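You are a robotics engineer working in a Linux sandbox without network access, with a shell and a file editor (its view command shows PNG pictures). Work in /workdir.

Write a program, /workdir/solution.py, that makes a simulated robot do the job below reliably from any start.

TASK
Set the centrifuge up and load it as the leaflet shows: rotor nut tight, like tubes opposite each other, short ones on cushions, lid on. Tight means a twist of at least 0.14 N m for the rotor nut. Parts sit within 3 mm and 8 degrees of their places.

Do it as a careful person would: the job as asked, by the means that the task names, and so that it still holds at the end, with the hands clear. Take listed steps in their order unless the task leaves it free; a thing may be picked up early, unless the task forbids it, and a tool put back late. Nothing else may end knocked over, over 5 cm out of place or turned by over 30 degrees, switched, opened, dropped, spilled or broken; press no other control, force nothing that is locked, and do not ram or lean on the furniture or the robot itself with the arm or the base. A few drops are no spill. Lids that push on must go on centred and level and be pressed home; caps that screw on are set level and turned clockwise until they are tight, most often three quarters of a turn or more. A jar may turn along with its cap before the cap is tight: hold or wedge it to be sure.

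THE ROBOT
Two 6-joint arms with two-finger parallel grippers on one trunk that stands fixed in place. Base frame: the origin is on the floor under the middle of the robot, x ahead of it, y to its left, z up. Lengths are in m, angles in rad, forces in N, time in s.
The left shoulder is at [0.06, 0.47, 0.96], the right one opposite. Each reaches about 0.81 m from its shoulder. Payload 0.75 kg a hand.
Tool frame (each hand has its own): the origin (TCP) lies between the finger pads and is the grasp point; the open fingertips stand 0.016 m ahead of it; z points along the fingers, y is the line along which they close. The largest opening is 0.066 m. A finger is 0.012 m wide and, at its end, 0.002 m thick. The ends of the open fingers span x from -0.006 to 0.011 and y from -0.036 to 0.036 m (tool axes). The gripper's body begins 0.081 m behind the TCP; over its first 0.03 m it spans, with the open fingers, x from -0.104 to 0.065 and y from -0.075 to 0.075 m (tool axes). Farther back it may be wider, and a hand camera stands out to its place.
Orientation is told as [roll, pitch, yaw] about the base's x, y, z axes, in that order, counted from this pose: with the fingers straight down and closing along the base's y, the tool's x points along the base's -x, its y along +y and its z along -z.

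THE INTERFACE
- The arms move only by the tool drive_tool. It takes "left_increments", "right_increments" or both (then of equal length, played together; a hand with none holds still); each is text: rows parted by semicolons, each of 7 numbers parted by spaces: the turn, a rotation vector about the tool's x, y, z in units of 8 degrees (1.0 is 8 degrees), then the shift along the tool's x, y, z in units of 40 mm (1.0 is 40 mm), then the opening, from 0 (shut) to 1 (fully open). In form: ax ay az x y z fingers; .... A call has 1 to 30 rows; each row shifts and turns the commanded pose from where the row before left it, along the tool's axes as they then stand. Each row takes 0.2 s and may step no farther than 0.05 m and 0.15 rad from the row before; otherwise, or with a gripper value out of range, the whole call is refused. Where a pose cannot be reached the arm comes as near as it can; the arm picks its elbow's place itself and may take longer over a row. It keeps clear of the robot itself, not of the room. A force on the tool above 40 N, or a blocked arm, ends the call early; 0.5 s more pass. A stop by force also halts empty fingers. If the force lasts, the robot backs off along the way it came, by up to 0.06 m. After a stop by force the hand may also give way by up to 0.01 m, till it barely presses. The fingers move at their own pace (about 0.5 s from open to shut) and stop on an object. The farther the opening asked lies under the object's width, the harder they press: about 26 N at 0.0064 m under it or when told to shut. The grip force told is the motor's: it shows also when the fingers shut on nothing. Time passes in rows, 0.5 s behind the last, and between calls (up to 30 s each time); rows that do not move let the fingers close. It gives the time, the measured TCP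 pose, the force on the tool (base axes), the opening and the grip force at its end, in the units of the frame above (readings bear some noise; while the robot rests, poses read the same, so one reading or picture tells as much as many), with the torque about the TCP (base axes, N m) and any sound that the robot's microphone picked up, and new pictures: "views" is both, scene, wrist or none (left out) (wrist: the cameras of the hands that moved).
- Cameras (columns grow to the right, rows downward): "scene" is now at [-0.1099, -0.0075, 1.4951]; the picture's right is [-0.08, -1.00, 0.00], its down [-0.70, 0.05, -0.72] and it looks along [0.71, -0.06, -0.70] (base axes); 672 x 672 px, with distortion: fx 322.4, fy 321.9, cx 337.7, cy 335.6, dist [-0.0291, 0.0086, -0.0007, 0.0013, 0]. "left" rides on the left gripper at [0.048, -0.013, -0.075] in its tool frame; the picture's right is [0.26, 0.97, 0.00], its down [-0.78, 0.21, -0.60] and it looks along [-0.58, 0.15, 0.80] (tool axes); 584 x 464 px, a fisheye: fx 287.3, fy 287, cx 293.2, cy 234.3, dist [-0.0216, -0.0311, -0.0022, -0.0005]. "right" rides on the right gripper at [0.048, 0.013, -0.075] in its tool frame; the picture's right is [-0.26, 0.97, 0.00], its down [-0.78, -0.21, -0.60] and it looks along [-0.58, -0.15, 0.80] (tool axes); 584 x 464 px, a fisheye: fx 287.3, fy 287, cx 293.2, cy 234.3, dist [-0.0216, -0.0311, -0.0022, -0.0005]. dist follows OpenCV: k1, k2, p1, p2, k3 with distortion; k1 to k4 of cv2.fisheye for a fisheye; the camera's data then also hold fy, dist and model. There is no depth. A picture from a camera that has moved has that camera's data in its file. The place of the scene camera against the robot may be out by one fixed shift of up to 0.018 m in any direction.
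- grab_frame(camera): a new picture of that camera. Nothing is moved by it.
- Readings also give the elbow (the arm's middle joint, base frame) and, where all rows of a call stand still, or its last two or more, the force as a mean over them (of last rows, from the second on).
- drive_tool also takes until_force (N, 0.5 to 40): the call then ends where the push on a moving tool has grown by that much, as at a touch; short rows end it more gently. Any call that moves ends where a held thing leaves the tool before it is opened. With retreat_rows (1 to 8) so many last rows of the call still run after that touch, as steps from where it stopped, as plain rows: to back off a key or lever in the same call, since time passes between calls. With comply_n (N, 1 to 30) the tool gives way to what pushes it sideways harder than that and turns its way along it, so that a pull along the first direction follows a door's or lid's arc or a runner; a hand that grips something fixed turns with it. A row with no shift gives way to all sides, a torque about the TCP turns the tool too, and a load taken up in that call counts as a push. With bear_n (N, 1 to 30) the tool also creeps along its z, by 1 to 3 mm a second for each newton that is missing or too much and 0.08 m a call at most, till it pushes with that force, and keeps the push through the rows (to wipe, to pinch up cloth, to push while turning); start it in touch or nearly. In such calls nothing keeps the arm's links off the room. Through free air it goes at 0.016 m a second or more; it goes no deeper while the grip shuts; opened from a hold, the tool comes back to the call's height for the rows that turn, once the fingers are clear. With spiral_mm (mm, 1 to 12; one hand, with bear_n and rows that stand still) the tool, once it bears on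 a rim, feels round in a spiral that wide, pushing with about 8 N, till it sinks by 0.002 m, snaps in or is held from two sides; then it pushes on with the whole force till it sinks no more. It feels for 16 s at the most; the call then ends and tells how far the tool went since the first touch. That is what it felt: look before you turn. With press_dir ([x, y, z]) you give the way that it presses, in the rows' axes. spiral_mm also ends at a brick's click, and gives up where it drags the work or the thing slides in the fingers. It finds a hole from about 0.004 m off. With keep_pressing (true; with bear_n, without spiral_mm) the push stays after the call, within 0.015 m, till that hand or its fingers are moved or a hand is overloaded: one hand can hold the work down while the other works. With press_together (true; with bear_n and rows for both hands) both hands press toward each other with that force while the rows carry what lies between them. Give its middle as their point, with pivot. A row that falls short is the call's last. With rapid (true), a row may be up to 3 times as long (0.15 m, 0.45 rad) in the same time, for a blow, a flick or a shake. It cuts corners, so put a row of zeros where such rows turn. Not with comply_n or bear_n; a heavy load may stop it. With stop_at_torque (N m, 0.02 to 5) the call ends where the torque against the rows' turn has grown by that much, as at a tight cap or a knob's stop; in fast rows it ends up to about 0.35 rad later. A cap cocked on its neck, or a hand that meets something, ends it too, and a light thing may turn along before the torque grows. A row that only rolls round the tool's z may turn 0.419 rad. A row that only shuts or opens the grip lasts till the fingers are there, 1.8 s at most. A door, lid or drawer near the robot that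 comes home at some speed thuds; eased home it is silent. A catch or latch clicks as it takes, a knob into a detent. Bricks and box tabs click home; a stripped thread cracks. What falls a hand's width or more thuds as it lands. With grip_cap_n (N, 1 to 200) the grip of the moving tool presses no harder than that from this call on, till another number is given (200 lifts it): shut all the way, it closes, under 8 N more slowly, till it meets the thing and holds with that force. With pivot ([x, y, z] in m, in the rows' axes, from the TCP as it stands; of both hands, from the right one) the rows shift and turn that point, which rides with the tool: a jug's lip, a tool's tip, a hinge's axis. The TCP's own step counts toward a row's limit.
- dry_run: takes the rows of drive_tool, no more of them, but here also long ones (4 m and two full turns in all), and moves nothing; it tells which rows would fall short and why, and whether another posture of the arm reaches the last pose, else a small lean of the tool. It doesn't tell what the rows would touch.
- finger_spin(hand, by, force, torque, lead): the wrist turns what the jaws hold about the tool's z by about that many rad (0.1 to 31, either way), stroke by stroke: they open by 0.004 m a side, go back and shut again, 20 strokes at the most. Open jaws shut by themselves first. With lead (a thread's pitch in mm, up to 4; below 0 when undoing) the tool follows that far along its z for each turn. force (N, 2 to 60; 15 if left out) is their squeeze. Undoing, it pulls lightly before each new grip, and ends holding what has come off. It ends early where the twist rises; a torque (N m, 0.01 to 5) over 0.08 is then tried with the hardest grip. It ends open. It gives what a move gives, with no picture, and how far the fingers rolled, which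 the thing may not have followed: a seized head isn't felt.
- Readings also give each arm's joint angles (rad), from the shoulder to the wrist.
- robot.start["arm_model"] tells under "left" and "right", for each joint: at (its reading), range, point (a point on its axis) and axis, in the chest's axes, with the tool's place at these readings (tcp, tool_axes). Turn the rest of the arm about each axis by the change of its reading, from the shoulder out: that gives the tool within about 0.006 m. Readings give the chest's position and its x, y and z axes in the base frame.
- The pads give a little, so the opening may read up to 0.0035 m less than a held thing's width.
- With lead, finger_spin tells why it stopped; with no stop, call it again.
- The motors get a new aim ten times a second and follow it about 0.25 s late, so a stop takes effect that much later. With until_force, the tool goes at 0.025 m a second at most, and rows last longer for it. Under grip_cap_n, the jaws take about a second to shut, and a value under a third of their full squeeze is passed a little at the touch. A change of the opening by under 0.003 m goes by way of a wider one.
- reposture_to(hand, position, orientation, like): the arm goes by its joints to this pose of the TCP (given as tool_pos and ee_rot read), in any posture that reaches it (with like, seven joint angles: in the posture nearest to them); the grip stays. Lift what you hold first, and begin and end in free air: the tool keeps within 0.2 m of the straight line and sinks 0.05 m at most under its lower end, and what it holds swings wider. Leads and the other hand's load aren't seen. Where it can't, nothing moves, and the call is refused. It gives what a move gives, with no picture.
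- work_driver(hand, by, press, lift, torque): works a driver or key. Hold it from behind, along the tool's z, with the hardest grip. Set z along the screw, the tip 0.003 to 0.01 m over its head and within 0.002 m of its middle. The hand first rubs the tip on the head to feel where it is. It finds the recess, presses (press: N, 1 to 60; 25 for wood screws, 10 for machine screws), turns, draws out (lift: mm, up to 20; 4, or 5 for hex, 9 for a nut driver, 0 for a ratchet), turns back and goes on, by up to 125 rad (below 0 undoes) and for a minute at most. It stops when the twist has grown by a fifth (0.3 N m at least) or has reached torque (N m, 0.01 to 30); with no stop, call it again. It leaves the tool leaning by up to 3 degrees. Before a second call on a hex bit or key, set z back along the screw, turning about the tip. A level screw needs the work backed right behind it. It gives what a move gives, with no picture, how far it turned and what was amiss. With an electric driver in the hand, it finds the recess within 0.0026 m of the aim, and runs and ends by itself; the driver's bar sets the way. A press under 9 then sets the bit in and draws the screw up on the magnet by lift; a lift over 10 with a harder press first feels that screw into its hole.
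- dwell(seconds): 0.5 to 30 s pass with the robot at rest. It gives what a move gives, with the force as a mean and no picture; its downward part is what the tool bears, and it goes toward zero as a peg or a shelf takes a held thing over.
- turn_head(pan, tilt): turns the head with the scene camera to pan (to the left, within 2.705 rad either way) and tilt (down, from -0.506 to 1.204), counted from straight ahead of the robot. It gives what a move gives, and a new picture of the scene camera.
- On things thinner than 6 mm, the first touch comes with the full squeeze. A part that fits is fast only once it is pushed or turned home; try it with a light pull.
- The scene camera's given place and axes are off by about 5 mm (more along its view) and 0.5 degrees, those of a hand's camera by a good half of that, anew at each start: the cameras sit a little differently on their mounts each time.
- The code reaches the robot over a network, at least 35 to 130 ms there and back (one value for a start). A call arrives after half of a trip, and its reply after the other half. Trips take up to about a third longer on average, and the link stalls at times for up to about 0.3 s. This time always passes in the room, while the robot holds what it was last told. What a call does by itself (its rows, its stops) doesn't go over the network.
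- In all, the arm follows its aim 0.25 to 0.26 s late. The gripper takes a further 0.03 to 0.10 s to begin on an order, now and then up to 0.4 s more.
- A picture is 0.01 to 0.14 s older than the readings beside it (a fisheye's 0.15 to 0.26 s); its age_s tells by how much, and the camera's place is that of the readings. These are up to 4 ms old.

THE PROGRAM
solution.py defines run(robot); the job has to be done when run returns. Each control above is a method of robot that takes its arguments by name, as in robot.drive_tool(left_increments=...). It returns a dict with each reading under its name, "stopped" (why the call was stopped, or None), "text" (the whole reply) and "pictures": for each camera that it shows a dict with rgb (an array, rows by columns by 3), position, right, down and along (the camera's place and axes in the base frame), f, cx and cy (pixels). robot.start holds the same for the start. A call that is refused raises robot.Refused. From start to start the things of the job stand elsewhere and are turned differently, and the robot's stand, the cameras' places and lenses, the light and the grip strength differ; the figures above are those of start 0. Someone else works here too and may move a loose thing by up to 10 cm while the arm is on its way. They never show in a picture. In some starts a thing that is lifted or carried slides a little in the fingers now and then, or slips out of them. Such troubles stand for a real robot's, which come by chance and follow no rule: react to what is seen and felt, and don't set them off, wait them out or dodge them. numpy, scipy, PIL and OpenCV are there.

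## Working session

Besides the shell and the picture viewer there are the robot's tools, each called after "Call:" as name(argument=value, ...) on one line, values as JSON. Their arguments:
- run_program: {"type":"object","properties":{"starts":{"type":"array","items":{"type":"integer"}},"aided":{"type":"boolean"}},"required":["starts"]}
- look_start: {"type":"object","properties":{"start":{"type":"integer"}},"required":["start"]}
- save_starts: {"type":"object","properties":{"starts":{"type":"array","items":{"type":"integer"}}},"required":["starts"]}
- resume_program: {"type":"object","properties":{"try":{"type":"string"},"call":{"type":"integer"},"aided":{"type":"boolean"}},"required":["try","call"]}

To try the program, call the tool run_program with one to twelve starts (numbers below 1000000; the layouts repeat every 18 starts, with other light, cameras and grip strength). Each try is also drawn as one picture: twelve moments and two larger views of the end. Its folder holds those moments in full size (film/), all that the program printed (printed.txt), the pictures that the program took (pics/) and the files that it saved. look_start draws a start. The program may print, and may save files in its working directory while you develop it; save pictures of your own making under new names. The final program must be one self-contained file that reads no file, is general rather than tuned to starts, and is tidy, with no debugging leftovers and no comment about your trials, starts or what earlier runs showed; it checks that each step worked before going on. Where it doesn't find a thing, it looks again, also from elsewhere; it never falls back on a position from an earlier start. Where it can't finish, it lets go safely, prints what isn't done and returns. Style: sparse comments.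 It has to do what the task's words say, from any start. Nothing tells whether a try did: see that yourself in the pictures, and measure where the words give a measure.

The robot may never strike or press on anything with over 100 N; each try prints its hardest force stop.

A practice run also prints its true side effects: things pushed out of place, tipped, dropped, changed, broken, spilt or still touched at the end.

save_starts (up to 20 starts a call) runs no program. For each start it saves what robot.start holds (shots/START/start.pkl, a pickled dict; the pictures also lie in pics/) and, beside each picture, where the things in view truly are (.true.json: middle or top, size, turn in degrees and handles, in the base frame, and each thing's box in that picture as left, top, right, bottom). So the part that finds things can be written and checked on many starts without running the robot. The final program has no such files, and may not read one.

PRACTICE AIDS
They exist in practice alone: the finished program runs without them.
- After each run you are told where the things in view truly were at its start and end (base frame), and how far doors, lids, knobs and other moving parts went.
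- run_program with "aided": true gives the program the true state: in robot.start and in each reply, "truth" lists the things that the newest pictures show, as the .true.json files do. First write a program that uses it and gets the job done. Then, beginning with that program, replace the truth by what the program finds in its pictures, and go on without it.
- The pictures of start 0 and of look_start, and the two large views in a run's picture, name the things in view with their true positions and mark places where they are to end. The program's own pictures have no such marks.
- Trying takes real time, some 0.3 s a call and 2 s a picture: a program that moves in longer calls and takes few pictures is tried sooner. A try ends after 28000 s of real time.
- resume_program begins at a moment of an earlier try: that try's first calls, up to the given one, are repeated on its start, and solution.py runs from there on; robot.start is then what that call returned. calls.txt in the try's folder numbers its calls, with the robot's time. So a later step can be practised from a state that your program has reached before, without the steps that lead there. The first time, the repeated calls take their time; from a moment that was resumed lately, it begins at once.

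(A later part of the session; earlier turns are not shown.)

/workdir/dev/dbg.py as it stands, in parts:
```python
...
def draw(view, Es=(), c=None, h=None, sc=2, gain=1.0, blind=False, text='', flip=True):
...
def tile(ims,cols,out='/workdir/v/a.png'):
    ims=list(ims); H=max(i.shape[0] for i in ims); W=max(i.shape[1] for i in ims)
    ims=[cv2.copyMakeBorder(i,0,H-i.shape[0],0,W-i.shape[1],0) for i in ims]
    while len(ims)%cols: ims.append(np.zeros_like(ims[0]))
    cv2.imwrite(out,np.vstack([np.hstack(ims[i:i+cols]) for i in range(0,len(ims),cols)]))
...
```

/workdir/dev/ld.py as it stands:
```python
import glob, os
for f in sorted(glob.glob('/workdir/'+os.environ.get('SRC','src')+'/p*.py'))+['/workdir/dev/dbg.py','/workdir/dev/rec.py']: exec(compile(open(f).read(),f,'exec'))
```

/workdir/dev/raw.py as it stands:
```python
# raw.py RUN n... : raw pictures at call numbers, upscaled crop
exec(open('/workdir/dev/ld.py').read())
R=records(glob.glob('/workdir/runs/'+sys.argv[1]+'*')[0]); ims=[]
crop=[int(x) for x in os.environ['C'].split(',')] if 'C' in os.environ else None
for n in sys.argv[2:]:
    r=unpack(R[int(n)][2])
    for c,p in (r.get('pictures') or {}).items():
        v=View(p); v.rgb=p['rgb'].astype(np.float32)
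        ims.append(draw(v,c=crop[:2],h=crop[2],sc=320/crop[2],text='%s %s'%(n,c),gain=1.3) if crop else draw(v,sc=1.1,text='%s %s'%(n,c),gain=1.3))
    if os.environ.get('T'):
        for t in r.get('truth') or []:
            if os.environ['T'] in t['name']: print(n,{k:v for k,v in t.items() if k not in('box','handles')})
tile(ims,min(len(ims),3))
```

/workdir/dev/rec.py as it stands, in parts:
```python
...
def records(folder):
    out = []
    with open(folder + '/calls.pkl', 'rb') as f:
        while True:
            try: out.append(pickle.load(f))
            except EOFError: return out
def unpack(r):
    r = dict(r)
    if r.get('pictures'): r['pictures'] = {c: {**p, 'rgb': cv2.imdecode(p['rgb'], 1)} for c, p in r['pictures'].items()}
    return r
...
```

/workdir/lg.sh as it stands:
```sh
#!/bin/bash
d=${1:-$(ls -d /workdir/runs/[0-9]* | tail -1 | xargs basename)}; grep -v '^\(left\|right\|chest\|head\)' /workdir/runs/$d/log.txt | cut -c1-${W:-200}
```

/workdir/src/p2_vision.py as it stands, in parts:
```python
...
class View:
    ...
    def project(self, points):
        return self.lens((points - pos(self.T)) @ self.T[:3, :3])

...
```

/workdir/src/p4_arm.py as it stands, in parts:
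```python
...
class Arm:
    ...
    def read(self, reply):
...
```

```bash
cd /workdir && python3 dev/ins.py 030 cus; python3 dev/ins.py 030 | grep "pur\|yel\|gre" | cut -c1-110 | head -40; ./lg.sh 030_start41 | awk '$1>=721 && $1<757' | grep -v "anchor\|settle" | cut -c1-150;  ./lg.sh 030_start45 | awk '$1>=779 && $1<816' | grep -v "anchor\|settle" | cut -c1-150
```

```text
36 779 cus L e0.62 BLK  | 0.9,-0.7@7 1.1,0.6@4 3.2,0.2@1 2.5,-1.5@2 | end 2 | 19, 13, 19 0.98
36 796 cus L e0.46 BLK W | 0.6,0.8@6 0.7,1.1@2 0.7,-1.2@-1 0.9,-3.3@-2 | end -2 | 19, 19 0.97
36 813 cus L e0.52 BLK  | -0.0,1.0@8 0.3,0.5@4 -0.0,1.0@0 0.1,-1.8@-3 | end -3 | 19, 15, 19 0.96
36 830 cus L e0.67 ok  | 1.4,-1.8@9 0.5,-1.1@3 0.8,-0.9@-1 1.5,-2.7@-2 | end -8 | 19, 14, 19 0.96
36 857 cus L e0.44 BLK W |  | end 20 | 18, 18 0.94
41 730 cus L e0.42 BLK  | -7.4,27.3@4 6.2,20.2@8 | end 8 | 18, 15, 18 0.94
41 765 cus L e0.64 ok  | -3.1,-1.8@7 0.0,-0.2@1 1.2,0.5@-2 1.4,0.1@-7 | end -8 | 19, 15, 19 0.96
41 790 cus L e0.71 ok  | -1.0,0.7@9 0.8,0.6@2 1.3,-0.3@-1 0.7,-2.1@-5 | end -9 | 16, 7, 16 0.76
43 555 cus L e0.87 ok  | 0.8,-2.0@8 -0.7,0.9@1 1.2,-0.0@-2 0.6,0.7@-8 | end -10 | 15, 11, 15 0.95
43 586 cus L e0.67 ok  | 0.2,0.4@7 -1.2,-0.1@0 -0.7,0.4@-4 | end -9 | 16, 15, 16 0.91
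44 511 cus L e0.56 BLK  | -5.5,18.0@-2 -5.4,8.7@-5 -5.0,6.9@-6 -5.0,6.3@-6 | end -6 | 15, 10, 15 1.00
44 526 cus L e0.70 ok  | -0.8,0.1@5 0.8,-0.4@4 1.8,-0.1@0 0.6,-0.0@-4 | end -8 | 17, 0, 17 1.00
45 745 cus L e0.48 BLK  | 0.5,1.2@4 -0.0,0.5@-0 1.1,1.6@-2 | end -2 | 22, 17, 22 0.85
45 761 cus L e0.86 ok  | 1.9,0.3@8 2.4,0.8@5 1.4,-0.4@3 0.8,-0.6@-1 | end -10 | 23, 17, 23 0.79
45 787 cus L e0.45 BLK  | -3.5,13.0@7 | end 20 | 21, 3, 21 0.89
45 824 cus L e0.60 ok  | -0.2,0.3@4 0.7,-0.3@0 -0.8,0.0@-3 -0.4,-0.2@-4 | end -7 | 18, 0, 18 0.97
50 517 cus L e0.75 ok  | 0.8,-0.2@3 -0.7,-0.1@-5 -0.4,0.2@-8 | end -8 | 18, 2, 18 0.92
51 655 cus L e0.87 ok  | -0.2,0.2@6 -0.1,-0.1@3 -0.2,0.0@-2 0.4,0.2@-7 | end -8 | 18, 0, 18 0.97
51 684 cus L e0.72 ok  | -0.4,-0.5@6 -0.2,-0.3@3 0.2,-0.3@-2 0.3,-0.3@-7 | end -10 | 19, 14, 19 0.94
52 626 cus L e0.63 BLK  | -9.7,9.4@4 1.3,-0.5@-5 2.1,-3.4@-6 2.4,-4.3@-8 | end 0 | 18, 12, 18 0.98
52 642 cus L e0.69 ok  | -0.3,0.2@6 -0.1,-0.2@2 0.1,0.3@-3 0.3,0.5@-8 | end -8 | 18, 4, 18 0.88
52 672 cus L e0.53 ok  | -1.1,-0.8@5 -1.8,-1.6@-2 -2.1,-0.0@-2 0.1,0.2@-6 | end -9 | 18, 14, 18 0.94
41 818 pur R e1.05 ok  | -0.5,-0.4@8 -0.8,0.1@1 -1.1,0.1@-4 -0.0,-0.2@-8 | end -57 | 64, 62, 64 0.77
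41 849 pur R e1.20 ok  | 0.4,0.3@9 -0.1,-0.7@2 1.0,0.4@-2 0.6,0.3@-6 | end -57 | 63, 55, 63 0.75
41 881 yel R e1.33 ok  | 0.4,-1.1@8 1.0,-0.7@4 1.4,-0.5@-1 0.4,0.7@-6 | end -57 | 65, 55, 65 0.91
41 914 yel R e1.15 ok  | -1.0,0.2@5 -0.9,-0.3@1 -0.3,-0.4@-6 | end -56 | 65, 39, 65 0.76
41 945 gre R e1.24 ok  | -1.0,0.1@2 -0.1,0.4@-2 1.0,0.1@-8 | end -37 | 51, 37, 51 0.68
41 978 gre R e1.08 ok  | -0.3,0.1@8 0.1,0.1@1 -0.5,0.2@-4 | end -36 | 52, 43, 52 0.60
43 613 pur R e0.88 ok  | 1.0,-0.7@8 1.1,-0.8@2 -0.4,0.7@-5 -0.1,0.3@-9 | end -57 | 64, 55, 64 0.79
43 644 pur R e0.81 ok  | -2.0,-0.2@4 2.0,2.6@2 0.5,-1.1@-3 1.9,-0.2@-6 | end -56 | 65, 58, 65 0.80
43 676 yel R e1.40 ok  | -0.7,1.2@8 1.5,-0.1@3 -1.3,0.4@-2 -0.8,0.9@-7 | end -55 | 65, 64, 65 0.74
43 709 gre R e1.10 ok  | -0.3,-0.7@9 1.2,-0.5@2 0.4,-0.1@-2 4.0,0.1@-6 | end -36 | 51, 43, 51 0.63
43 738 yel R e0.67 ok  | -1.2,-1.1@6 -0.6,-0.7@2 -0.4,-0.3@-4 0.4,0.9@-9 | end -57 | 69, 57, 69 0.75
43 772 gre R e0.90 ok  | 0.0,0.0@3 0.0,-0.1@-2 0.0,-0.1@-7 | end -36 | 51, 45, 51 0.69
45 857 yel R e1.21 ok  | 1.2,0.7@7 0.9,0.2@2 0.2,-0.3@-2 0.7,-0.1@-8 | end -55 | 64, 52, 64 0.86
45 887 pur R e1.44 ok  | 0.1,-0.4@2 0.1,0.3@-4 -0.2,0.3@-9 | end -57 | 64, 55, 64 0.83
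45 918 yel R e1.62 ok  | 0.3,-0.4@3 0.9,0.1@-2 1.9,0.3@-7 | end -56 | 65, 57, 65 0.90
45 948 pur R e1.65 ok  | -0.9,0.7@8 -0.2,-0.3@3 0.2,-0.1@-2 0.2,-0.0@-8 | end -56 | 63, 63 0.80
45 979 gre R e1.41 ok  | -0.1,0.2@7 -0.2,0.8@2 0.3,0.3@-4 | end -36 | 51, 35, 51 0.71
45 1008 gre R e1.62 ok  | -0.0,0.4@7 -0.1,0.2@2 0.9,0.3@-3 0.9,0.8@-8 | end -36 | 50, 41, 50 0.66
51 712 pur R e0.89 ok  | -0.2,0.2@8 1.0,-0.6@5 0.2,0.7@0 0.3,-0.1@-5 | end -56 | 64, 56, 64 0.83
51 744 pur R e1.08 ok  | 0.5,0.3@3 0.0,-0.1@-2 -0.1,-0.0@-7 | end -57 | 62, 55, 62 0.73
51 776 yel R e1.28 ok  | 0.3,-1.4@7 -0.6,1.5@2 0.2,-0.1@-4 1.3,0.5@-8 | end -57 | 64, 59, 64 0.82
51 808 gre R e1.19 ok  | 0.7,0.0@7 0.7,-0.1@3 0.9,-0.9@-1 0.5,-1.1@-6 | end -35 | 52, 48, 52 0.62
51 838 yel R e0.67 ok  | -0.4,0.2@7 -0.2,0.0@2 0.5,-0.1@-2 -0.3,-0.3@-7 | end -56 | 67, 45, 67 0.78
51 869 gre R e0.93 ok  | -0.4,0.1@7 -0.9,0.2@2 -0.0,0.1@-3 0.3,0.1@-8 | end -36 | 54, 37, 54 0.64
52 701 pur R e0.94 ok  | -0.9,-0.2@8 0.7,-0.5@5 0.3,-0.6@4 -1.1,0.4@-2 | end -55 | 65, 60, 65 0.89
52 734 pur R e1.07 ok  | -1.6,-1.4@4 0.1,0.4@-1 0.4,0.9@-6 | end -56 | 64, 65, 64 0.73
52 765 yel R e1.26 ok  | 1.1,0.1@8 0.0,-0.1@2 -1.8,0.3@-3 0.3,-0.9@-7 | end -57 | 65, 57, 65 0.88
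52 797 gre R e1.56 ok  | -0.6,-0.5@8 -0.1,-0.3@2 0.1,-0.0@-3 0.4,0.6@-8 | end -37 | 48, 43, 48 0.57
52 828 gre R e0.68 ok  | 0.4,0.4@9 0.1,0.0@2 0.4,-0.2@-3 -0.3,0.4@-8 | end -36 | 54, 38, 54 0.75
52 857 yel R e1.16 ok  | -0.5,0.2@7 -0.6,0.5@2 -0.2,0.8@-3 0.1,0.9@-8 | end -58 | 68, 45, 68 0.77
721 2412   track 0.83 [54, 69] [-0.3 -0.2 -0.   0.  -0.1  0.7] 29.0
721 2412   after 0.91 [56, 56] [ 0.2  1.2  0.  -0.7  0.4  1.1] [0.66 0.2  1.04]
721 2412 snapshot 2413
721 2414 options cushion [0.55 0.4  0.74] [(np.float64(2.3), 'l', 'cushion', [0.494, 0.004, 0.78])]
723 2421 far cushion left 1.00 0.00 36 [ -0.8  -1.5  -0.1 548.7 398.7 739. ] [ 0.3 -1.8 -0.4]
723 2422   grip 2.3 [ -83.3 -144.3   11.     8.1    0.    27.9] [ 0.04  0.67  1.62  0.42  0.69 -1.29]
725 2427   near 0.92 36 [-0.5 -0.2  1. ] [ -1.7  -1.9  -0.  548.3 398.5 740.1]
729 2431   shut 11.7 [ 0.6  0.1 -0.1  0.9 -3.2  0.6]
730 2435 place cushion 1.5 [ 1.01  1.09  0.42 -0.29  1.44 -0.83]
736 2457   track 0.84 [44, 72] [ 0.3 -0.1 -0.1 -0.1 -0.2  0.7] 29.0
736 2458   held 0.94 [18, 15, 18] [-2.2 -4.3  0.5  0.9 -0.3 -0.6] to seat [ -5.2  -1.6 -74.8  -1.3   1.4  83.4]
736 2458   host 0.97 [-0.   0.   0.   0.   0.4 -0.2]
736 2458    lower [-2.9 -4.1] [-1.3  1.  83.6] [ 6.1 -8.5 -0.3] 0
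737 2461    lower [0.5 3. ] [-7.4 27.3 67.5] [-3.6  5.3  0.1] 0
738 2462    lower [0.3 1.2] [ 6.2 20.2 72.2] [-2.7  4.8  1.3] 8
741 2468   track 0.93 [35, 77] [ 0.2 -0.   0.3 -0.1 -0.1  0.8] 29.0
741 2468   host 0.90 [ 0.  -0.  -0.  -0.2 -0.5  0.2]
741 2468 blocked 0
742 2471 TROUBLE the cushion could not be held over its place
743 2474 place cushion 0.2 [-0.06  0.22  2.33  0.29  0.67 -2.09]
747 2489   held 1.00 [18, 18] [ 0.4  0.8 -0.1 -0.6  0.3  1.4] to seat [  0.7   0.5 -45.1  -0.3  -2.3  19.6]
747 2489    lower [0.4 0.7] [-0.3 -2.3 19.6] [0.9 0.5 3.3] 0
748 2490    lower [-0.2  0.5] [-1.4  1.3 12.7] [ 0.6 -0.4  2.8] 0
749 2492    lower [0.  0.2] [0.1 1.2 7.2] [0.2 0.6 2.5] 0
750 2493    lower [-0.1  0.2] [-1.  -0.   1.7] [-0.9  1.2  3.7] 0
751 2494    lower [-0.3  0.2] [-1.8  0.2 -3.5] [-4.2  0.2  5. ] 0
752 2495    lower [ 0.1 -0.2] [ 0.2  0.5 -5.7] [-3.7  4.  13.2] 1
753 2496    lower [0.2 0.1] [ 0.8  1.  -7.3] [-7.3  1.6 13.7] 1
756 2503 options cushion [0.52 0.18 0.74] [(np.float64(2.4), 'l', 'cushion', [0.361, -0.083, 0.78])]
779 2316   track 0.91 [58, 74] [-0.1 -0.2 -0.3 -0.2 -0.2  0.7] 29.6
779 2316   collar 0.00
779 2316 snapshot 2316
779 2317 options cushion [0.46 0.34 0.73] [(np.float64(4.7), 'l', 'cushion', [0.471, -0.089, 0.78])]
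781 2325 far cushion left 1.00 0.96 36 [  1.2   0.2  -0.  455.7 339.  731.6] [-0.3 -2.1 -1.1]
781 2326   grip 4.8 [ 107.3 -107.3  -33.8   13.5   -0.    25.4] [ 0.56  0.78  1.56 -0.51  1.21  2.45]
783 2331   near 1.00 36 [-1.8 -4.1  5.4] [  3.6   1.3   0.1 453.9 334.9 737. ]
786 2334   shut 12.0 [-0.2  0.1  0.  -0.4  0.6  0.5]
787 2338 place cushion 4.6 [ 1.12  1.11  0.45 -0.4   1.08 -0.12]
794 2362   track 0.92 [42, 66] [-0.3 -0.2 -0.2 -0.1 -0.3  0.6] 29.3
794 2362   held 0.89 [21, 3, 21] [-0.2 -1.8  0.1  0.4  0.9 -0.5] to seat [ -0.6   2.6 165.4   0.3   1.9  83.9]
794 2362   host 0.97 [ 0.  -0.   0.  -0.2 -0.3 -0.1]
794 2362    lower [1.7 0.6] [ 0.5  2.2 84. ] [  4.2 -10.9   1. ] 0
795 2365    lower [-2.  -0.3] [ 6.9 11.5 84.2] [-3.5  6.5  1.2] 4
796 2366    lower [-2.6 -0.1] [-3.5 13.  70.8] [ 1.  -3.1  0.2] 0
797 2368    lower [ 0.3 -0. ] [10.5  1.9 83.7] [-2.4  6.6  1.9] 16
800 2373   track 0.96 [43, 84] [-0.3 -0.2  0.2 -0.1 -0.2  0.7] 29.1
800 2374   host 0.90 [-0.  -0.   0.  -0.  -0.2 -0.2]
800 2374 blocked 0
801 2376 TROUBLE the cushion could not be held over its place
802 2379 place cushion 0.2 [ 0.72  0.36  2.21 -0.56  0.92  2.5 ]
807 2398   held 1.00 [20, 20] [-0.7  0.2  0.4 -0.  -0.3  0. ] to seat [  0.3   1.9 -15.4  -1.1   2.7  19. ]
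807 2398    lower [0.1 1.9] [-1.1  2.7 19. ] [ 0.5 -1.4  1.7] 0
808 2400    lower [0.2 0.4] [-0.9  0.1 11.5] [ 1.7 -0.8  2.2] 0
809 2401    lower [0.2 0.5] [-1.5  1.1  5.7] [ 0.8 -1.   2.1] 0
810 2402    lower [0.2 0.1] [-0.4  0.7  1.9] [-2.6  1.2  1.6] 0
811 2403    lower [0.3 0.2] [-0.1  0.6 -4.2] [-2.1  2.1  1.8] 0
812 2405    lower [-0.2 -0.5] [ 1.3 -0.1 -7.4] [ 0.  -3.4  9.8] 0
815 2410 options cushion [0.33 0.36 0.74] [(np.float64(4.9), 'l', 'cushion', [0.471, -0.09, 0.779])]
```

```bash
cd /workdir && ls dev; T=cush python3 dev/raw.py 030_start36 875 876 887 889 | cut -c1-170
```

```text
a1.py
a2.py
a3.py
a4.py
a5.py
a6.py
a7.py
a8.py
bun.py
bun2.py
cfit.py
d0.py
dbg.py
e1.py
e2.py
e3.py
e4.py
ev.py
fa.py
ffit.py
ffit2.py
ffit3.py
ffit4.py
fit0.py
fit1.py
h1.py
h2.py
he.py
ins.py
j2.py
j3.py
j4.py
j5.py
j6.py
j7.py
j8.py
j9.py
jl.py
k1.py
k2.py
kfit.py
kfit2.py
kfit3.py
kin0.py
l10.py
l11.py
l8.py
l9.py
lay.py
ld.py
lib0.py
mont.py
ms.py
n1.py
n2.py
n3.py
n4.py
n5.py
n6.py
raw.py
rec.py
resume.txt
rfit.py
rp.py
sb.py
sh.py
smoke.py
st.py
sv.py
t1.py
t2.py
t3.py
tk.py
tr.py
und.py
vis0.py
vw.py
x1.py
x10.py
x10a.py
x2.py
x3.py
x4.py
x5.py
x6.py
x7.py
x8.py
x9.py
875 {'name': 'tube cushion', 'centre': [0.513, -0.015, 0.788], 'size': [0.013, 0.013, 0.02], 'yaw': -35.0, 'tilt': 30, 'foot_top_z': [0.775, 0.802]}
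875 {'name': 'tube cushion', 'centre': [0.276, 0.424, 0.774], 'size': [0.013, 0.013, 0.02], 'yaw': -157.0, 'tilt': 5, 'foot_top_z': [0.763, 0.784]}
876 {'name': 'tube cushion', 'centre': [0.513, -0.015, 0.788], 'size': [0.013, 0.013, 0.02], 'yaw': -35.0, 'tilt': 30, 'foot_top_z': [0.775, 0.802]}
876 {'name': 'tube cushion', 'centre': [0.276, 0.424, 0.774], 'size': [0.013, 0.013, 0.02], 'yaw': -157.0, 'tilt': 5, 'foot_top_z': [0.763, 0.784]}
887 {'name': 'tube cushion', 'centre': [0.513, -0.015, 0.788], 'size': [0.013, 0.013, 0.02], 'yaw': -35.0, 'tilt': 30, 'foot_top_z': [0.775, 0.802]}
887 {'name': 'tube cushion', 'centre': [0.274, 0.34, 0.007], 'size': [0.013, 0.013, 0.02], 'yaw': -30.0, 'tilt': 90, 'foot_top_z': [-0.001, 0.014]}
889 {'name': 'tube cushion', 'centre': [0.513, -0.015, 0.788], 'size': [0.013, 0.013, 0.02], 'yaw': -35.0, 'tilt': 30, 'foot_top_z': [0.775, 0.802]}
889 {'name': 'tube cushion', 'centre': [0.274, 0.34, 0.007], 'size': [0.013, 0.013, 0.02], 'yaw': -30.0, 'tilt': 90, 'foot_top_z': [-0.001, 0.014]}
```

View /workdir/v/a.png

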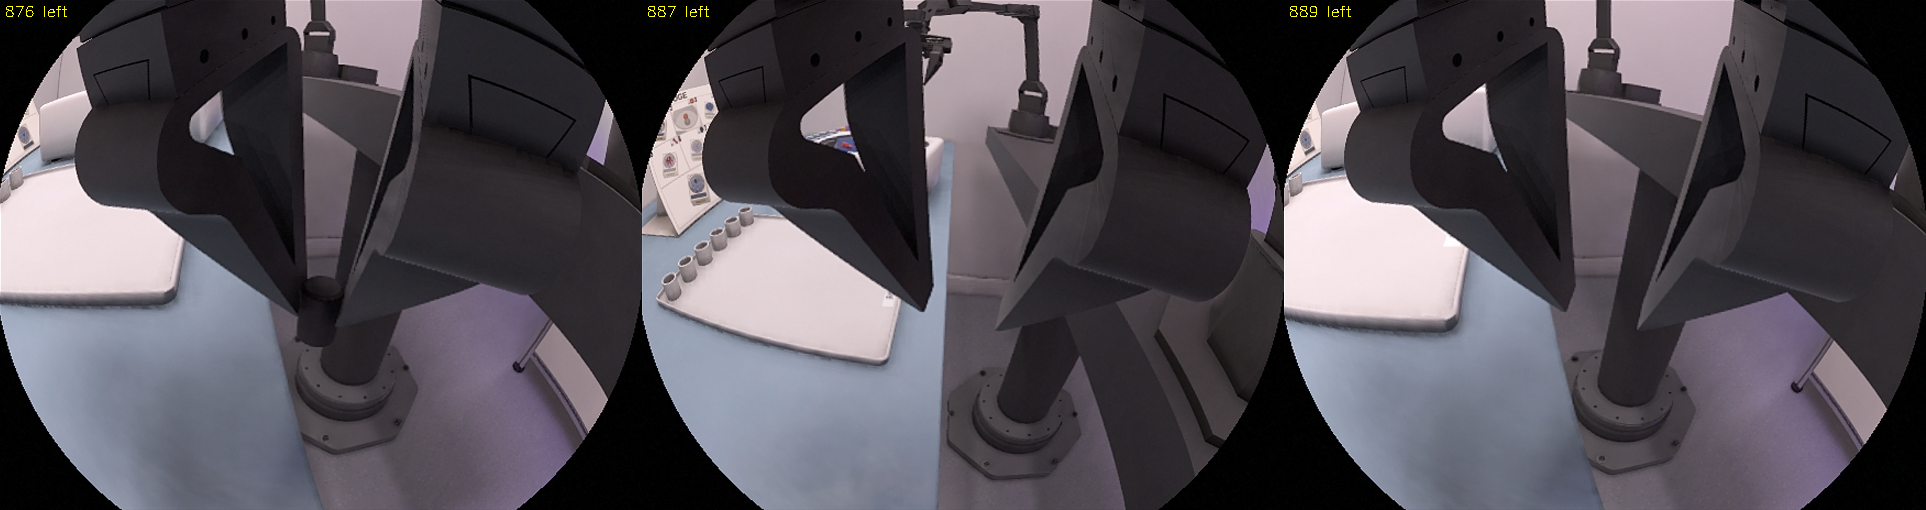

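```bash
cd /workdir && cat > /tmp/z.py <<'E'
exec(open('/workdir/dev/ld.py').read())
for run in ('44','50'):
    R=records('/workdir/runs/030_start'+run)
    for n,(name,kw,r) in enumerate(R):
        if r.get('pictures') and (n<60 or n>530):
            for t in r.get('truth') or []:
                if 'cushion' in t['name'] and t['centre'][0]>0.3: print(run,n,list(r['pictures']),t['centre'],t['tilt'],t['yaw'])
E
python3 /tmp/z.py | awk '{print}' | head -60; ./lg.sh 030_start44 | awk '$1>=481 && $1<=551' | grep "hunted\|options\|new\|gone" | head -5
```

```text
44 7 ['left'] [0.565, 0.275, 0.754] 0 -144.0
44 9 ['left'] [0.565, 0.275, 0.754] 0 -144.0
44 14 ['left'] [0.565, 0.275, 0.754] 0 -144.0
44 38 ['right'] [0.565, 0.275, 0.754] 0 -144.0
44 49 ['left'] [0.565, 0.275, 0.754] 0 -144.0
44 51 ['left'] [0.565, 0.275, 0.754] 0 -144.0
44 53 ['left'] [0.565, 0.275, 0.754] 0 -144.0
44 55 ['left'] [0.565, 0.275, 0.754] 0 -144.0
44 57 ['left'] [0.565, 0.275, 0.754] 0 -144.0
44 532 ['left'] [0.476, 0.0, 0.863] 30 123.0
44 533 ['right'] [0.476, 0.0, 0.863] 30 123.0
44 545 ['left'] [0.489, 0.004, 0.837] 30 122.0
44 546 ['right'] [0.489, 0.004, 0.837] 30 122.0
44 550 ['left'] [0.513, 0.017, 0.788] 30 116.0
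44 551 ['right'] [0.513, 0.017, 0.788] 30 116.0
50 0 ['scene', 'right', 'left'] [0.6, 0.314, 0.746] 90 94.0
50 2 ['left'] [0.6, 0.314, 0.746] 90 94.0
50 4 ['right'] [0.6, 0.314, 0.746] 90 94.0
50 5 ['scene'] [0.6, 0.314, 0.746] 90 94.0
50 7 ['left'] [0.6, 0.314, 0.746] 90 94.0
50 17 ['left'] [0.6, 0.314, 0.746] 90 94.0
50 22 ['right'] [0.6, 0.314, 0.746] 90 94.0
50 24 ['right'] [0.6, 0.314, 0.746] 90 94.0
50 29 ['right'] [0.6, 0.314, 0.746] 90 94.0
50 33 ['right'] [0.6, 0.314, 0.746] 90 94.0
50 35 ['right'] [0.6, 0.314, 0.746] 90 94.0
50 37 ['right'] [0.6, 0.314, 0.746] 90 94.0
50 48 ['left'] [0.6, 0.314, 0.746] 90 94.0
50 50 ['left'] [0.6, 0.314, 0.746] 90 94.0
50 52 ['left'] [0.6, 0.314, 0.746] 90 94.0
50 54 ['left'] [0.6, 0.314, 0.746] 90 94.0
50 59 ['left'] [0.6, 0.314, 0.746] 90 94.0
50 534 ['left'] [0.507, 0.012, 0.788] 30 -132.0
50 535 ['right'] [0.507, 0.012, 0.788] 30 -132.0
50 537 ['left'] [0.6, 0.314, 0.746] 90 94.0
50 537 ['left'] [0.507, 0.012, 0.788] 30 -132.0
502 1596 hunted cushion 14 [-94.   43.3 101.  457.3 -31.2 833.6] (np.float64(0.78347787490913), np.float64(0.75))
502 1597 options cushion [0.26 0.22 0.74] [(np.float64(2.0), 'l', 'cushion', [0.518, 0.026, 0.78])]
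551 1795 options cushion [ 0.46 -0.03  0.83] [(np.float64(50.3), 'l', 'cushion', [0.38, -0.052, 0.78]), (np.float64(50.1), 'l', 'cushion', [0.353, 0.073, 0.841]), (inf, None, 'cushion', None)]
551 1807 options cushion [ 0.46 -0.03  0.83] [(np.float64(50.3), 'l', 'cushion', [0.38, -0.052, 0.78]), (np.float64(50.1), 'l', 'cushion', [0.353, 0.073, 0.841]), (inf, None, 'cushion', None)]
551 1813 options cushion [ 0.46 -0.03  0.83] [(np.float64(50.3), 'l', 'cushion', [0.38, -0.052, 0.78]), (np.float64(50.1), 'l', 'cushion', [0.353, 0.073, 0.841]), (inf, None, 'cushion', None)]
```

```bash
cd /workdir && cat > /tmp/z.py <<'E'
exec(open('/workdir/dev/ld.py').read())
ims=[]
for run,ns,P in (('44',(7,49,51,53,55,57),(0.565,0.275,0.76)),('50',(50,52,537),(0.6,0.314,0.746))):
    R=records('/workdir/runs/030_start'+run)
    for n in ns:
        p=list(unpack(R[n][2])['pictures'].values())[0]; v=View(p); v.rgb=p['rgb'].astype(np.float32)
        ims.append(draw(v,c=v.project(np.array(P)).astype(int),h=90,sc=2.4,gain=1.3,text='%s %d'%(run,n)))
tile(ims,3)
E
python3 /tmp/z.py
```

```text
(no output)
```

View /workdir/v/a.png

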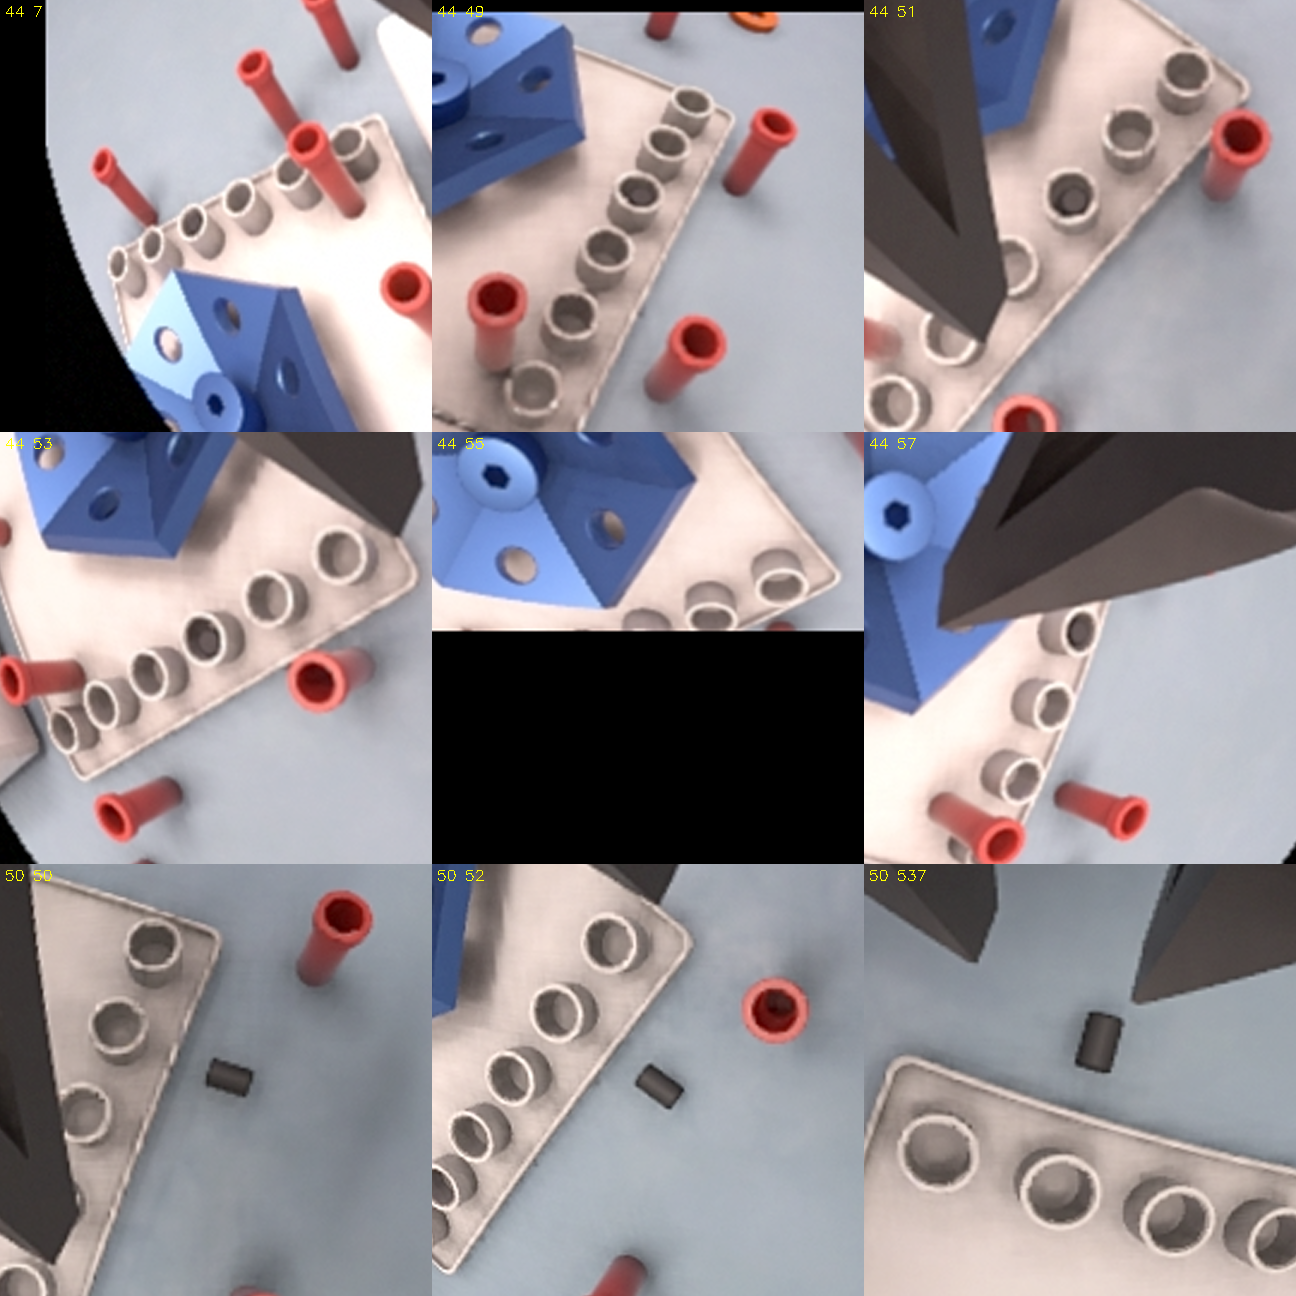

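```bash
cd /workdir && ./lg.sh 030_start41 | awk '$1>=997' | grep -v "anchor\|settle\|track" | cut -c1-150; ./lg.sh 030_start41 | awk '$1>=546 && $1<=573' | grep -v "anchor\|settle\|track" | cut -c1-190
```

```text
997 3181   after 0.94 [34, 34] [ 0.4 -0.1 -0.  -1.5  0.3 -0.1] [-1.54 -0.18 -0.06]
997 3181 snapshot 3181
997 3182 options lid [ 0.42 -0.31  0.74] [(np.float64(0.0), 'r', 'lid', [0.427, -0.039, 0.834])]
999 3188 far lid right 0.73 0.95 161 [   0.     0.3   -0.   417.3 -311.   742.5] [-1.8  2.7  0.5]
999 3189   grip 0.1 [  22.8 -173.5   -1.     8.4    0.    65.3] [ 0.41  0.38  1.97 -0.02  0.74  0.2 ]
1001 3194   near 0.61 134 [ 0.4  0.2 -0. ] [   0.4   -0.     0.1  417.7 -310.8  742.5]
1005 3199   shut 30.6 [ 0.1  0.1 -0.  -0.4  0.1 -0.5]
1006 3203 place lid 0.0 [ 0.85  0.78  0.81 -0.    1.5   0.04]
1010 3214   slid 0.57 0.57 [-0.  0.  0. -0. -0. -0.]
1010 3215   held 0.57 [105, 127] [ 0.1 -0.3  0.  -0.  -0.3 -0.7] to seat [-0.5 -0.2 29.5 -0.2 -1.6 23.1]
1010 3215    lower [-0.5 -0. ] [-0.2 -1.6 23.1] [ 7.8  8.3 -0.8] 0
1011 3217    lower [-0.1  0.5] [-1.1 -1.9 17.9] [-4.1 -4.9 -1.4] 0
1012 3218    lower [ 0.  -0.2] [ 0.5  1.5 17.8] [ 5.6  6.5 -0.6] 3
1013 3220    lower [ 0.1 -0.1] [ 0.7  0.2 14.6] [ 3.2  3.9 -0.7] 3
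1014 3221    lower [-0.2 -0.2] [ 0.7 -0.4  8.4] [-3.  -2.5 -0.8] 1
1015 3223    lower [-0.1 -0.1] [0.5 0.1 5. ] [0.8 2.1 5. ] 1
1016 3228    lower [-0.  -0.2] [0.5 0.6 4. ] [-0.1 -0.2  6.6] 3
1017 3234    lower [ 0.2 -0.1] [-0.5  1.1  1.2] [-0.4  0.4 10. ] 4
1018 3240    lower [ 0.3 -0.2] [-0.4  1.3  1.2] [-0.8 -0.9 15.2] 8
1021 3253   slid 0.55 0.55 [ 0.   0.  -0.   0.   0.  -0.1]
1021 3253   held 0.55 [103, 125] [ 0.3  0.7 -0.   0.3  0.3 -1.4] to seat [-0.3  0.1 30.  -0.8 -0.   2.6]
1021 3253 blocked 0
1022 3264 place lid 0.0 [0.85 0.78 0.81 0.01 1.49 0.02]
1026 3273   slid 0.59 0.58 [ 0. -0. -0.  0. -0.  0.]
1026 3273   held 0.59 [104, 126] [ 1.6 -1.4 -0.1 -0.4 -0.2  1.1] to seat [-1.2 -1.5 30.2  2.6  0.1 22.2]
1026 3273    lower [-1.5 -1.1] [ 2.6  0.1 22.2] [ 7.2  7.6 -1.1] 0
1027 3276    lower [ 0.1 -0.4] [ 1.7 -0.7 18.7] [1.7 0.9 0.4] 1
1028 3278    lower [-0.  0.] [-0.3 -0.1 13.8] [-3.5 -4.4 -2.4] 0
1029 3279    lower [-0.  0.] [-0.6 -0.3  7.7] [2.  1.3 0.9] 0
1030 3282    lower [ 0.1 -0.3] [0.4 0.6 5. ] [1.3 2.6 5.3] 1
1031 3287    lower [-0.  -0.4] [0.6 0.9 3.5] [0.  1.2 6.6] 3
1032 3292    lower [-0.  -0.4] [0.8 1.1 3.7] [-8.4 -7.   2.8] 6
1035 3304   slid 0.62 0.61 [ 0.   0.1 -0.  -0.1  0.   0. ]
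1035 3304   held 0.62 [104, 133] [ 0.6 -1.7 -0.1 -0.   0.1  0.1] to seat [ 0.5 -2.6 29.5  3.   1.8  2.4]
1040 3324   after 0.37 [135, 156] [-0.4 -0.4 -0.   0.8  0.2  8. ] [0.31 0.59 7.98]
1040 3324 TROUBLE the lid does not sit right
1040 3324 options lid [ 0.43 -0.04  0.84] [(np.float64(0.1), 'r', 'lid', [0.427, -0.039, 0.834])]
1042 3331 far lid right 0.58 0.95 159 [ -0.3  -0.3   0.  425.8 -40.7 847. ] [-2.1 -1.5  4.7]
1042 3331   grip 0.1 [  67.1 -162.    -2.9    8.4   -0.    65.3] [ 0.86  0.77  0.88 -0.01  1.43  0.11]
1044 3336   near 0.45 136 [ 0.6  0.5 -2.5] [ -0.5  -0.1  -0.1 426.4 -40.1 844.6]
1048 3345   shut 29.9 [ 0.1 -0.  -0.1 -0.2  0.  -0.3]
1049 3354 place lid 0.0 [ 0.85  0.77  0.83 -0.    1.48  0.03]
1054 3365   slid 0.54 0.39 [-0.1  4.   0.2 -2.8 -0.8  7.3]
1054 3365   held 0.54 [110, 147] [-0.1 -2.2  0.  -1.6 -0.3  7.9] to seat [ 1.2 -1.3 -0.5  2.   3.3 17.4]
1054 3365    lower [ 1.2 -1.3] [ 2.   3.3 17.4] [ 7.1  7.5 -1.6] 0
1055 3368    lower [0.2 0.1] [-0.   0.2 14.1] [-6.5 -7.3 -3.1] 0
1056 3369    lower [-0.1 -0.1] [ 0.2 -0.7  7.9] [ 1.2  1.6 -0.1] 0
1057 3371    lower [ 0.  -0.4] [1.3 0.1 4.6] [1.2 2.2 3.9] 0
1058 3375    lower [ 0.  -0.3] [1.1 0.2 4. ] [-2.3 -0.6  3.5] 3
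1059 3379    lower [ 0.1 -0.4] [1.4 0.6 3.5] [-1.6  1.   4.9] 6
1062 3393   slid 0.57 0.58 [-0. -0.  0.  0. -0. -0.]
1062 3393   held 0.57 [112, 148] [ 0.6 -1.5 -0.   0.1  0.1  0.2] to seat [ 1.  -2.  -0.4  3.4  1.1  2.4]
1067 3412   after 0.39 [134, 160] [ 0.3  0.2  0.  -0.9  0.2  9.2] [-0.76 -0.15  9.2 ]
1067 3412 TROUBLE the lid does not sit right
1067 3413 options lid [ 0.43 -0.04  0.84] [(np.float64(0.1), 'r', 'lid', [0.427, -0.039, 0.834])]
1069 3419 far lid right 0.51 0.74 159 [ -1.   -0.1   0.1 427.8 -41.6 842.8] [ 1.6 -2.3 -0.8]
1069 3419   grip 0.1 [  67.1 -162.    -2.9    8.4    0.    65.3] [ 0.86  0.79  0.86 -0.02  1.45  0.11]
1071 3424   near 0.51 134 [-0.6  0.6  1.9] [  0.4   0.6   0.  427.1 -41.  844.7]
1075 3431   shut 29.7 [ 0.1  0.2  0.   0.3 -1.3  0. ]
1076 3440 place lid 0.0 [0.85 0.78 0.81 0.   1.5  0.03]
1080 3448   slid 0.61 0.47 [-0.5  3.7  0.1 -2.  -0.6  4.8]
1080 3448   held 0.61 [110, 150] [-0.1 -2.3  0.  -1.5 -0.4  8.1] to seat [ 1.2 -1.6 -0.3  2.3  2.3 15.1]
1080 3448    lower [ 1.2 -1.6] [ 2.3  2.3 15.1] [ 7.1  6.7 -0.2] 0
1081 3451    lower [ 0.1 -0.2] [ 0.2 -0.3 11.1] [-6.6 -8.  -3.7] 0
1082 3453    lower [ 0.4 -0.1] [ 0.9  2.4 10.1] [-1.1 -0.9 -0.8] 1
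1083 3454    lower [-0.2 -0.1] [ 0.5 -0.9  5.7] [ 6.1  7.5 -1.1] 0
1084 3459    lower [ 0.1 -0.3] [ 1.1 -0.2  5. ] [3.3 4.3 2.3] 3
1085 3465    lower [ 0.2 -0.2] [ 1.  -0.2  5.1] [-2.7 -1.7  4.1] 6
1088 3476   slid 0.59 0.59 [ 0.  0. -0.  0.  0.  0.]
1088 3476   held 0.59 [110, 148] [ 0.5 -0.9 -0.   0.4  0.1 -0.5] to seat [ 0.3 -1.1 -0.1  2.3 -0.4  5.1]
1088 3476 blocked 0
1089 3480 place lid 0.1 [0.85 0.85 0.66 0.02 1.64 0.02]
1093 3488   slid 0.63 0.62 [-0. -0.  0.  0. -0. -0.]
1093 3488   held 0.63 [110, 146] [-0.1  0.8  0.  -0.4 -0.   0.6] to seat [-0.4  0.8 -0.2  0.7  2.1 28.5]
1093 3488    lower [-0.4  0.8] [ 0.7  2.1 28.5] [6.1 7.2 0.1] 0
1094 3491    lower [-0.6  0.8] [-2.8 -1.3 13.9] [ 8.   9.1 -1.9] 0
1095 3493    lower [-0.1  0. ] [-0.4 -0.5  7.9] [ 7.3  8.1 -1.2] 0
1096 3496    lower [ 0.  -0.1] [-0.  -0.1  2.8] [0.7 2.6 5.9] 0
1097 3501    lower [ 0.3 -0.3] [0.6 1.  1.9] [ 2.5  4.8 13.4] 3
1098 3507    lower [ 0.3 -0.3] [0.6 1.1 1.9] [-1.6  0.3  9.9] 6
1101 3520   slid 0.50 0.50 [ 0.6  2.5 -0.1 -0.8 -0.1  1.4]
1101 3520   held 0.50 [110, 146] [-0.3  1.3 -0.   0.5  0.1 -2. ] to seat [-0.4  0.7 -0.  -0.4 -0.1  3.4]
1101 3520 blocked 1
1102 3529 place lid 0.0 [0.85 0.8  0.76 0.01 1.55 0.02]
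1106 3538   slid 0.60 0.59 [-0.  0. -0. -0.  0.  0.]
1106 3538   held 0.60 [112, 146] [ 1.4  0.5 -0.1 -0.6 -0.1  1.7] to seat [-1.9 -0.2  0.2  0.7 -2.5 22.8]
1106 3538    lower [-1.9 -0.2] [ 0.7 -2.5 22.8] [ 7.2  8.7 -0.4] 0
1107 3540    lower [-0.6  0.3] [-1.2 -1.2 11.1] [ 7.8  8.5 -0.9] 0
1108 3541    lower [-0.3  0. ] [-0.4 -0.9  7.4] [ 7.4  7.7 -0.6] 0
1109 3543    lower [0.  0.3] [-1.9 -0.   1.9] [ 6.7  7.4 -1.8] 0
1110 3547    lower [-0.  -0.1] [-0.9  0.4 -1.2] [1.7 1.9 8.6] 0
1111 3554    lower [ 0.2 -0.3] [-0.1  1.2 -1.1] [ 1.4  1.7 12.3] 3
1112 3560    lower [ 0.3 -0.3] [-0.1  1.4 -1. ] [-6.5 -6.1 -0.5] 6
1115 3572   slid 0.61 0.51 [ 2.   4.3 -0.2 -0.3  0.6 -1.5]
1115 3572   held 0.61 [111, 148] [-0.1 -0.7  0.   0.1 -0.1  0.2] to seat [ 0.9 -0.7 -0.3  1.1  1.6 -1.6]
1120 3590   after 0.63 [136, 164] [ 0.9 -0.7  0.   1.1  1.7 -1.8] [ 0.37  0.76 -1.77]
1120 3590 snapshot 3591
1129 3637 TEXT right None [] [-1.7 -1.3 13.2]
1131 3647 pressed [-0.2 -1.8  0.2 -4.  -0.2 -4.1] [1.5 1.5 0.8]
1134 3657   after 0.59 [136, 177] [ 0.6 -1.5  0.   1.5  0.9 -2.2] [-0.12  0.3  -2.18]
1136 3662 end: 1136 calls 262 pics, 3662 s, 3245 s waiting
546 1805   after 0.91 [56, 56] [-0.3  0.1  0.  -0.2 -0.4  0.6] [-0.09  0.    0.57]
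546 1805 snapshot 1805
546 1806 options sleeve [ 0.62 -0.06  0.74] [(np.float64(3.6), 'r', 'sleeve', [0.354, -0.005, 0.778])]
549 1816 far sleeve right 0.89 0.96 103 [ -0.9   0.3   0.  624.2 -51.7 736.4] [ 0.1  5.2 -3.7]
549 1817   grip 11.0 [135.9  78.5  42.9 -31.9   0.   62.3] [0.55 1.15 0.61 0.35 0.89 2.52]
551 1825 far sleeve right 0.89 0.20 90 [  0.1   0.2   0.  623.1 -54.9 736.6] [-1.2 -3.2  0.2]
551 1825   grip 9.9 [  82.5 -107.5  -38.5   51.2    0.    51.4] [ 0.45  1.17  0.69  0.88  0.86 -1.28]
553 1833 far sleeve right 0.91 0.98 103 [ -1.8   0.7  -0.  624.9 -50.  735.6] [ 1.8  4.9 -1. ]
553 1834   grip 12.0 [132.4  76.4  48.2 -36.2   0.   59. ] [0.55 1.11 0.73 0.45 0.77 2.43]
553 1834 TROUBLE no grip was found on the sleeve
553 1840 options sleeve [ 0.62 -0.05  0.74] [(np.float64(12.0), 'r', 'sleeve', [0.354, -0.005, 0.778]), (np.float64(15.0), 'r', 'sleeve', [0.33, -0.52, 0.74]), (inf, None, 'sleeve', None)]
555 1851 far sleeve right 0.93 0.28 96 [ -0.3   0.1  -0.  623.4 -55.1 737.2] [-1.5 -5.1  1.5]
555 1852   grip 8.7 [  82.5 -107.5  -38.5   51.2    0.    51.4] [ 0.46  1.17  0.69  0.87  0.86 -1.28]
557 1861 far sleeve right 0.89 0.98 103 [ -2.    0.8  -0.  624.8 -50.4 735.9] [ 1.3  4.7 -1.3]
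557 1861   grip 11.9 [132.4  76.4  48.2 -36.2  -0.   59. ] [0.55 1.11 0.72 0.44 0.77 2.43]
559 1868 far sleeve right 0.94 0.33 96 [ -0.    0.2   0.  623.3 -54.8 736.9] [-1.5 -4.4  1.1]
559 1868   grip 9.3 [  82.5 -107.5  -38.5   51.2    0.    51.4] [ 0.46  1.17  0.69  0.88  0.87 -1.28]
559 1868 TROUBLE no grip was found on the sleeve
561 1875 options sleeve [ 0.62 -0.06  0.74] [(np.float64(9.3), 'r', 'sleeve', [0.354, -0.005, 0.778]), (np.float64(12.3), 'r', 'sleeve', [0.327, 0.048, 0.841]), (inf, None, 'sleeve', None)]
563 1886 far sleeve right 0.89 0.97 103 [ -1.4   0.4   0.  624.6 -50.2 734.7] [ 1.3  4.6 -2.2]
563 1887   grip 13.6 [132.4  76.4  48.2 -36.2   0.   59. ] [0.54 1.1  0.75 0.46 0.75 2.41]
565 1895 far sleeve right 0.91 0.26 93 [ -0.4   0.1   0.  623.4 -54.6 735.3] [-1.2 -4.5  0.6]
565 1895   grip 10.9 [135.9  78.5  42.9 -31.9   0.   62.3] [0.55 1.13 0.67 0.38 0.85 2.49]
567 1901   near 1.00 48 [-0.5 -1.2  5.7] [  0.4  -0.2   0.  622.9 -55.8 741. ]
572 1906   shut 22.2 [-0.1  0.  -0.1  1.4 -1.1 -0.1]
573 1910 place sleeve 0.1 [ 0.91  0.82  0.79 -0.07  1.54 -1.75]
```

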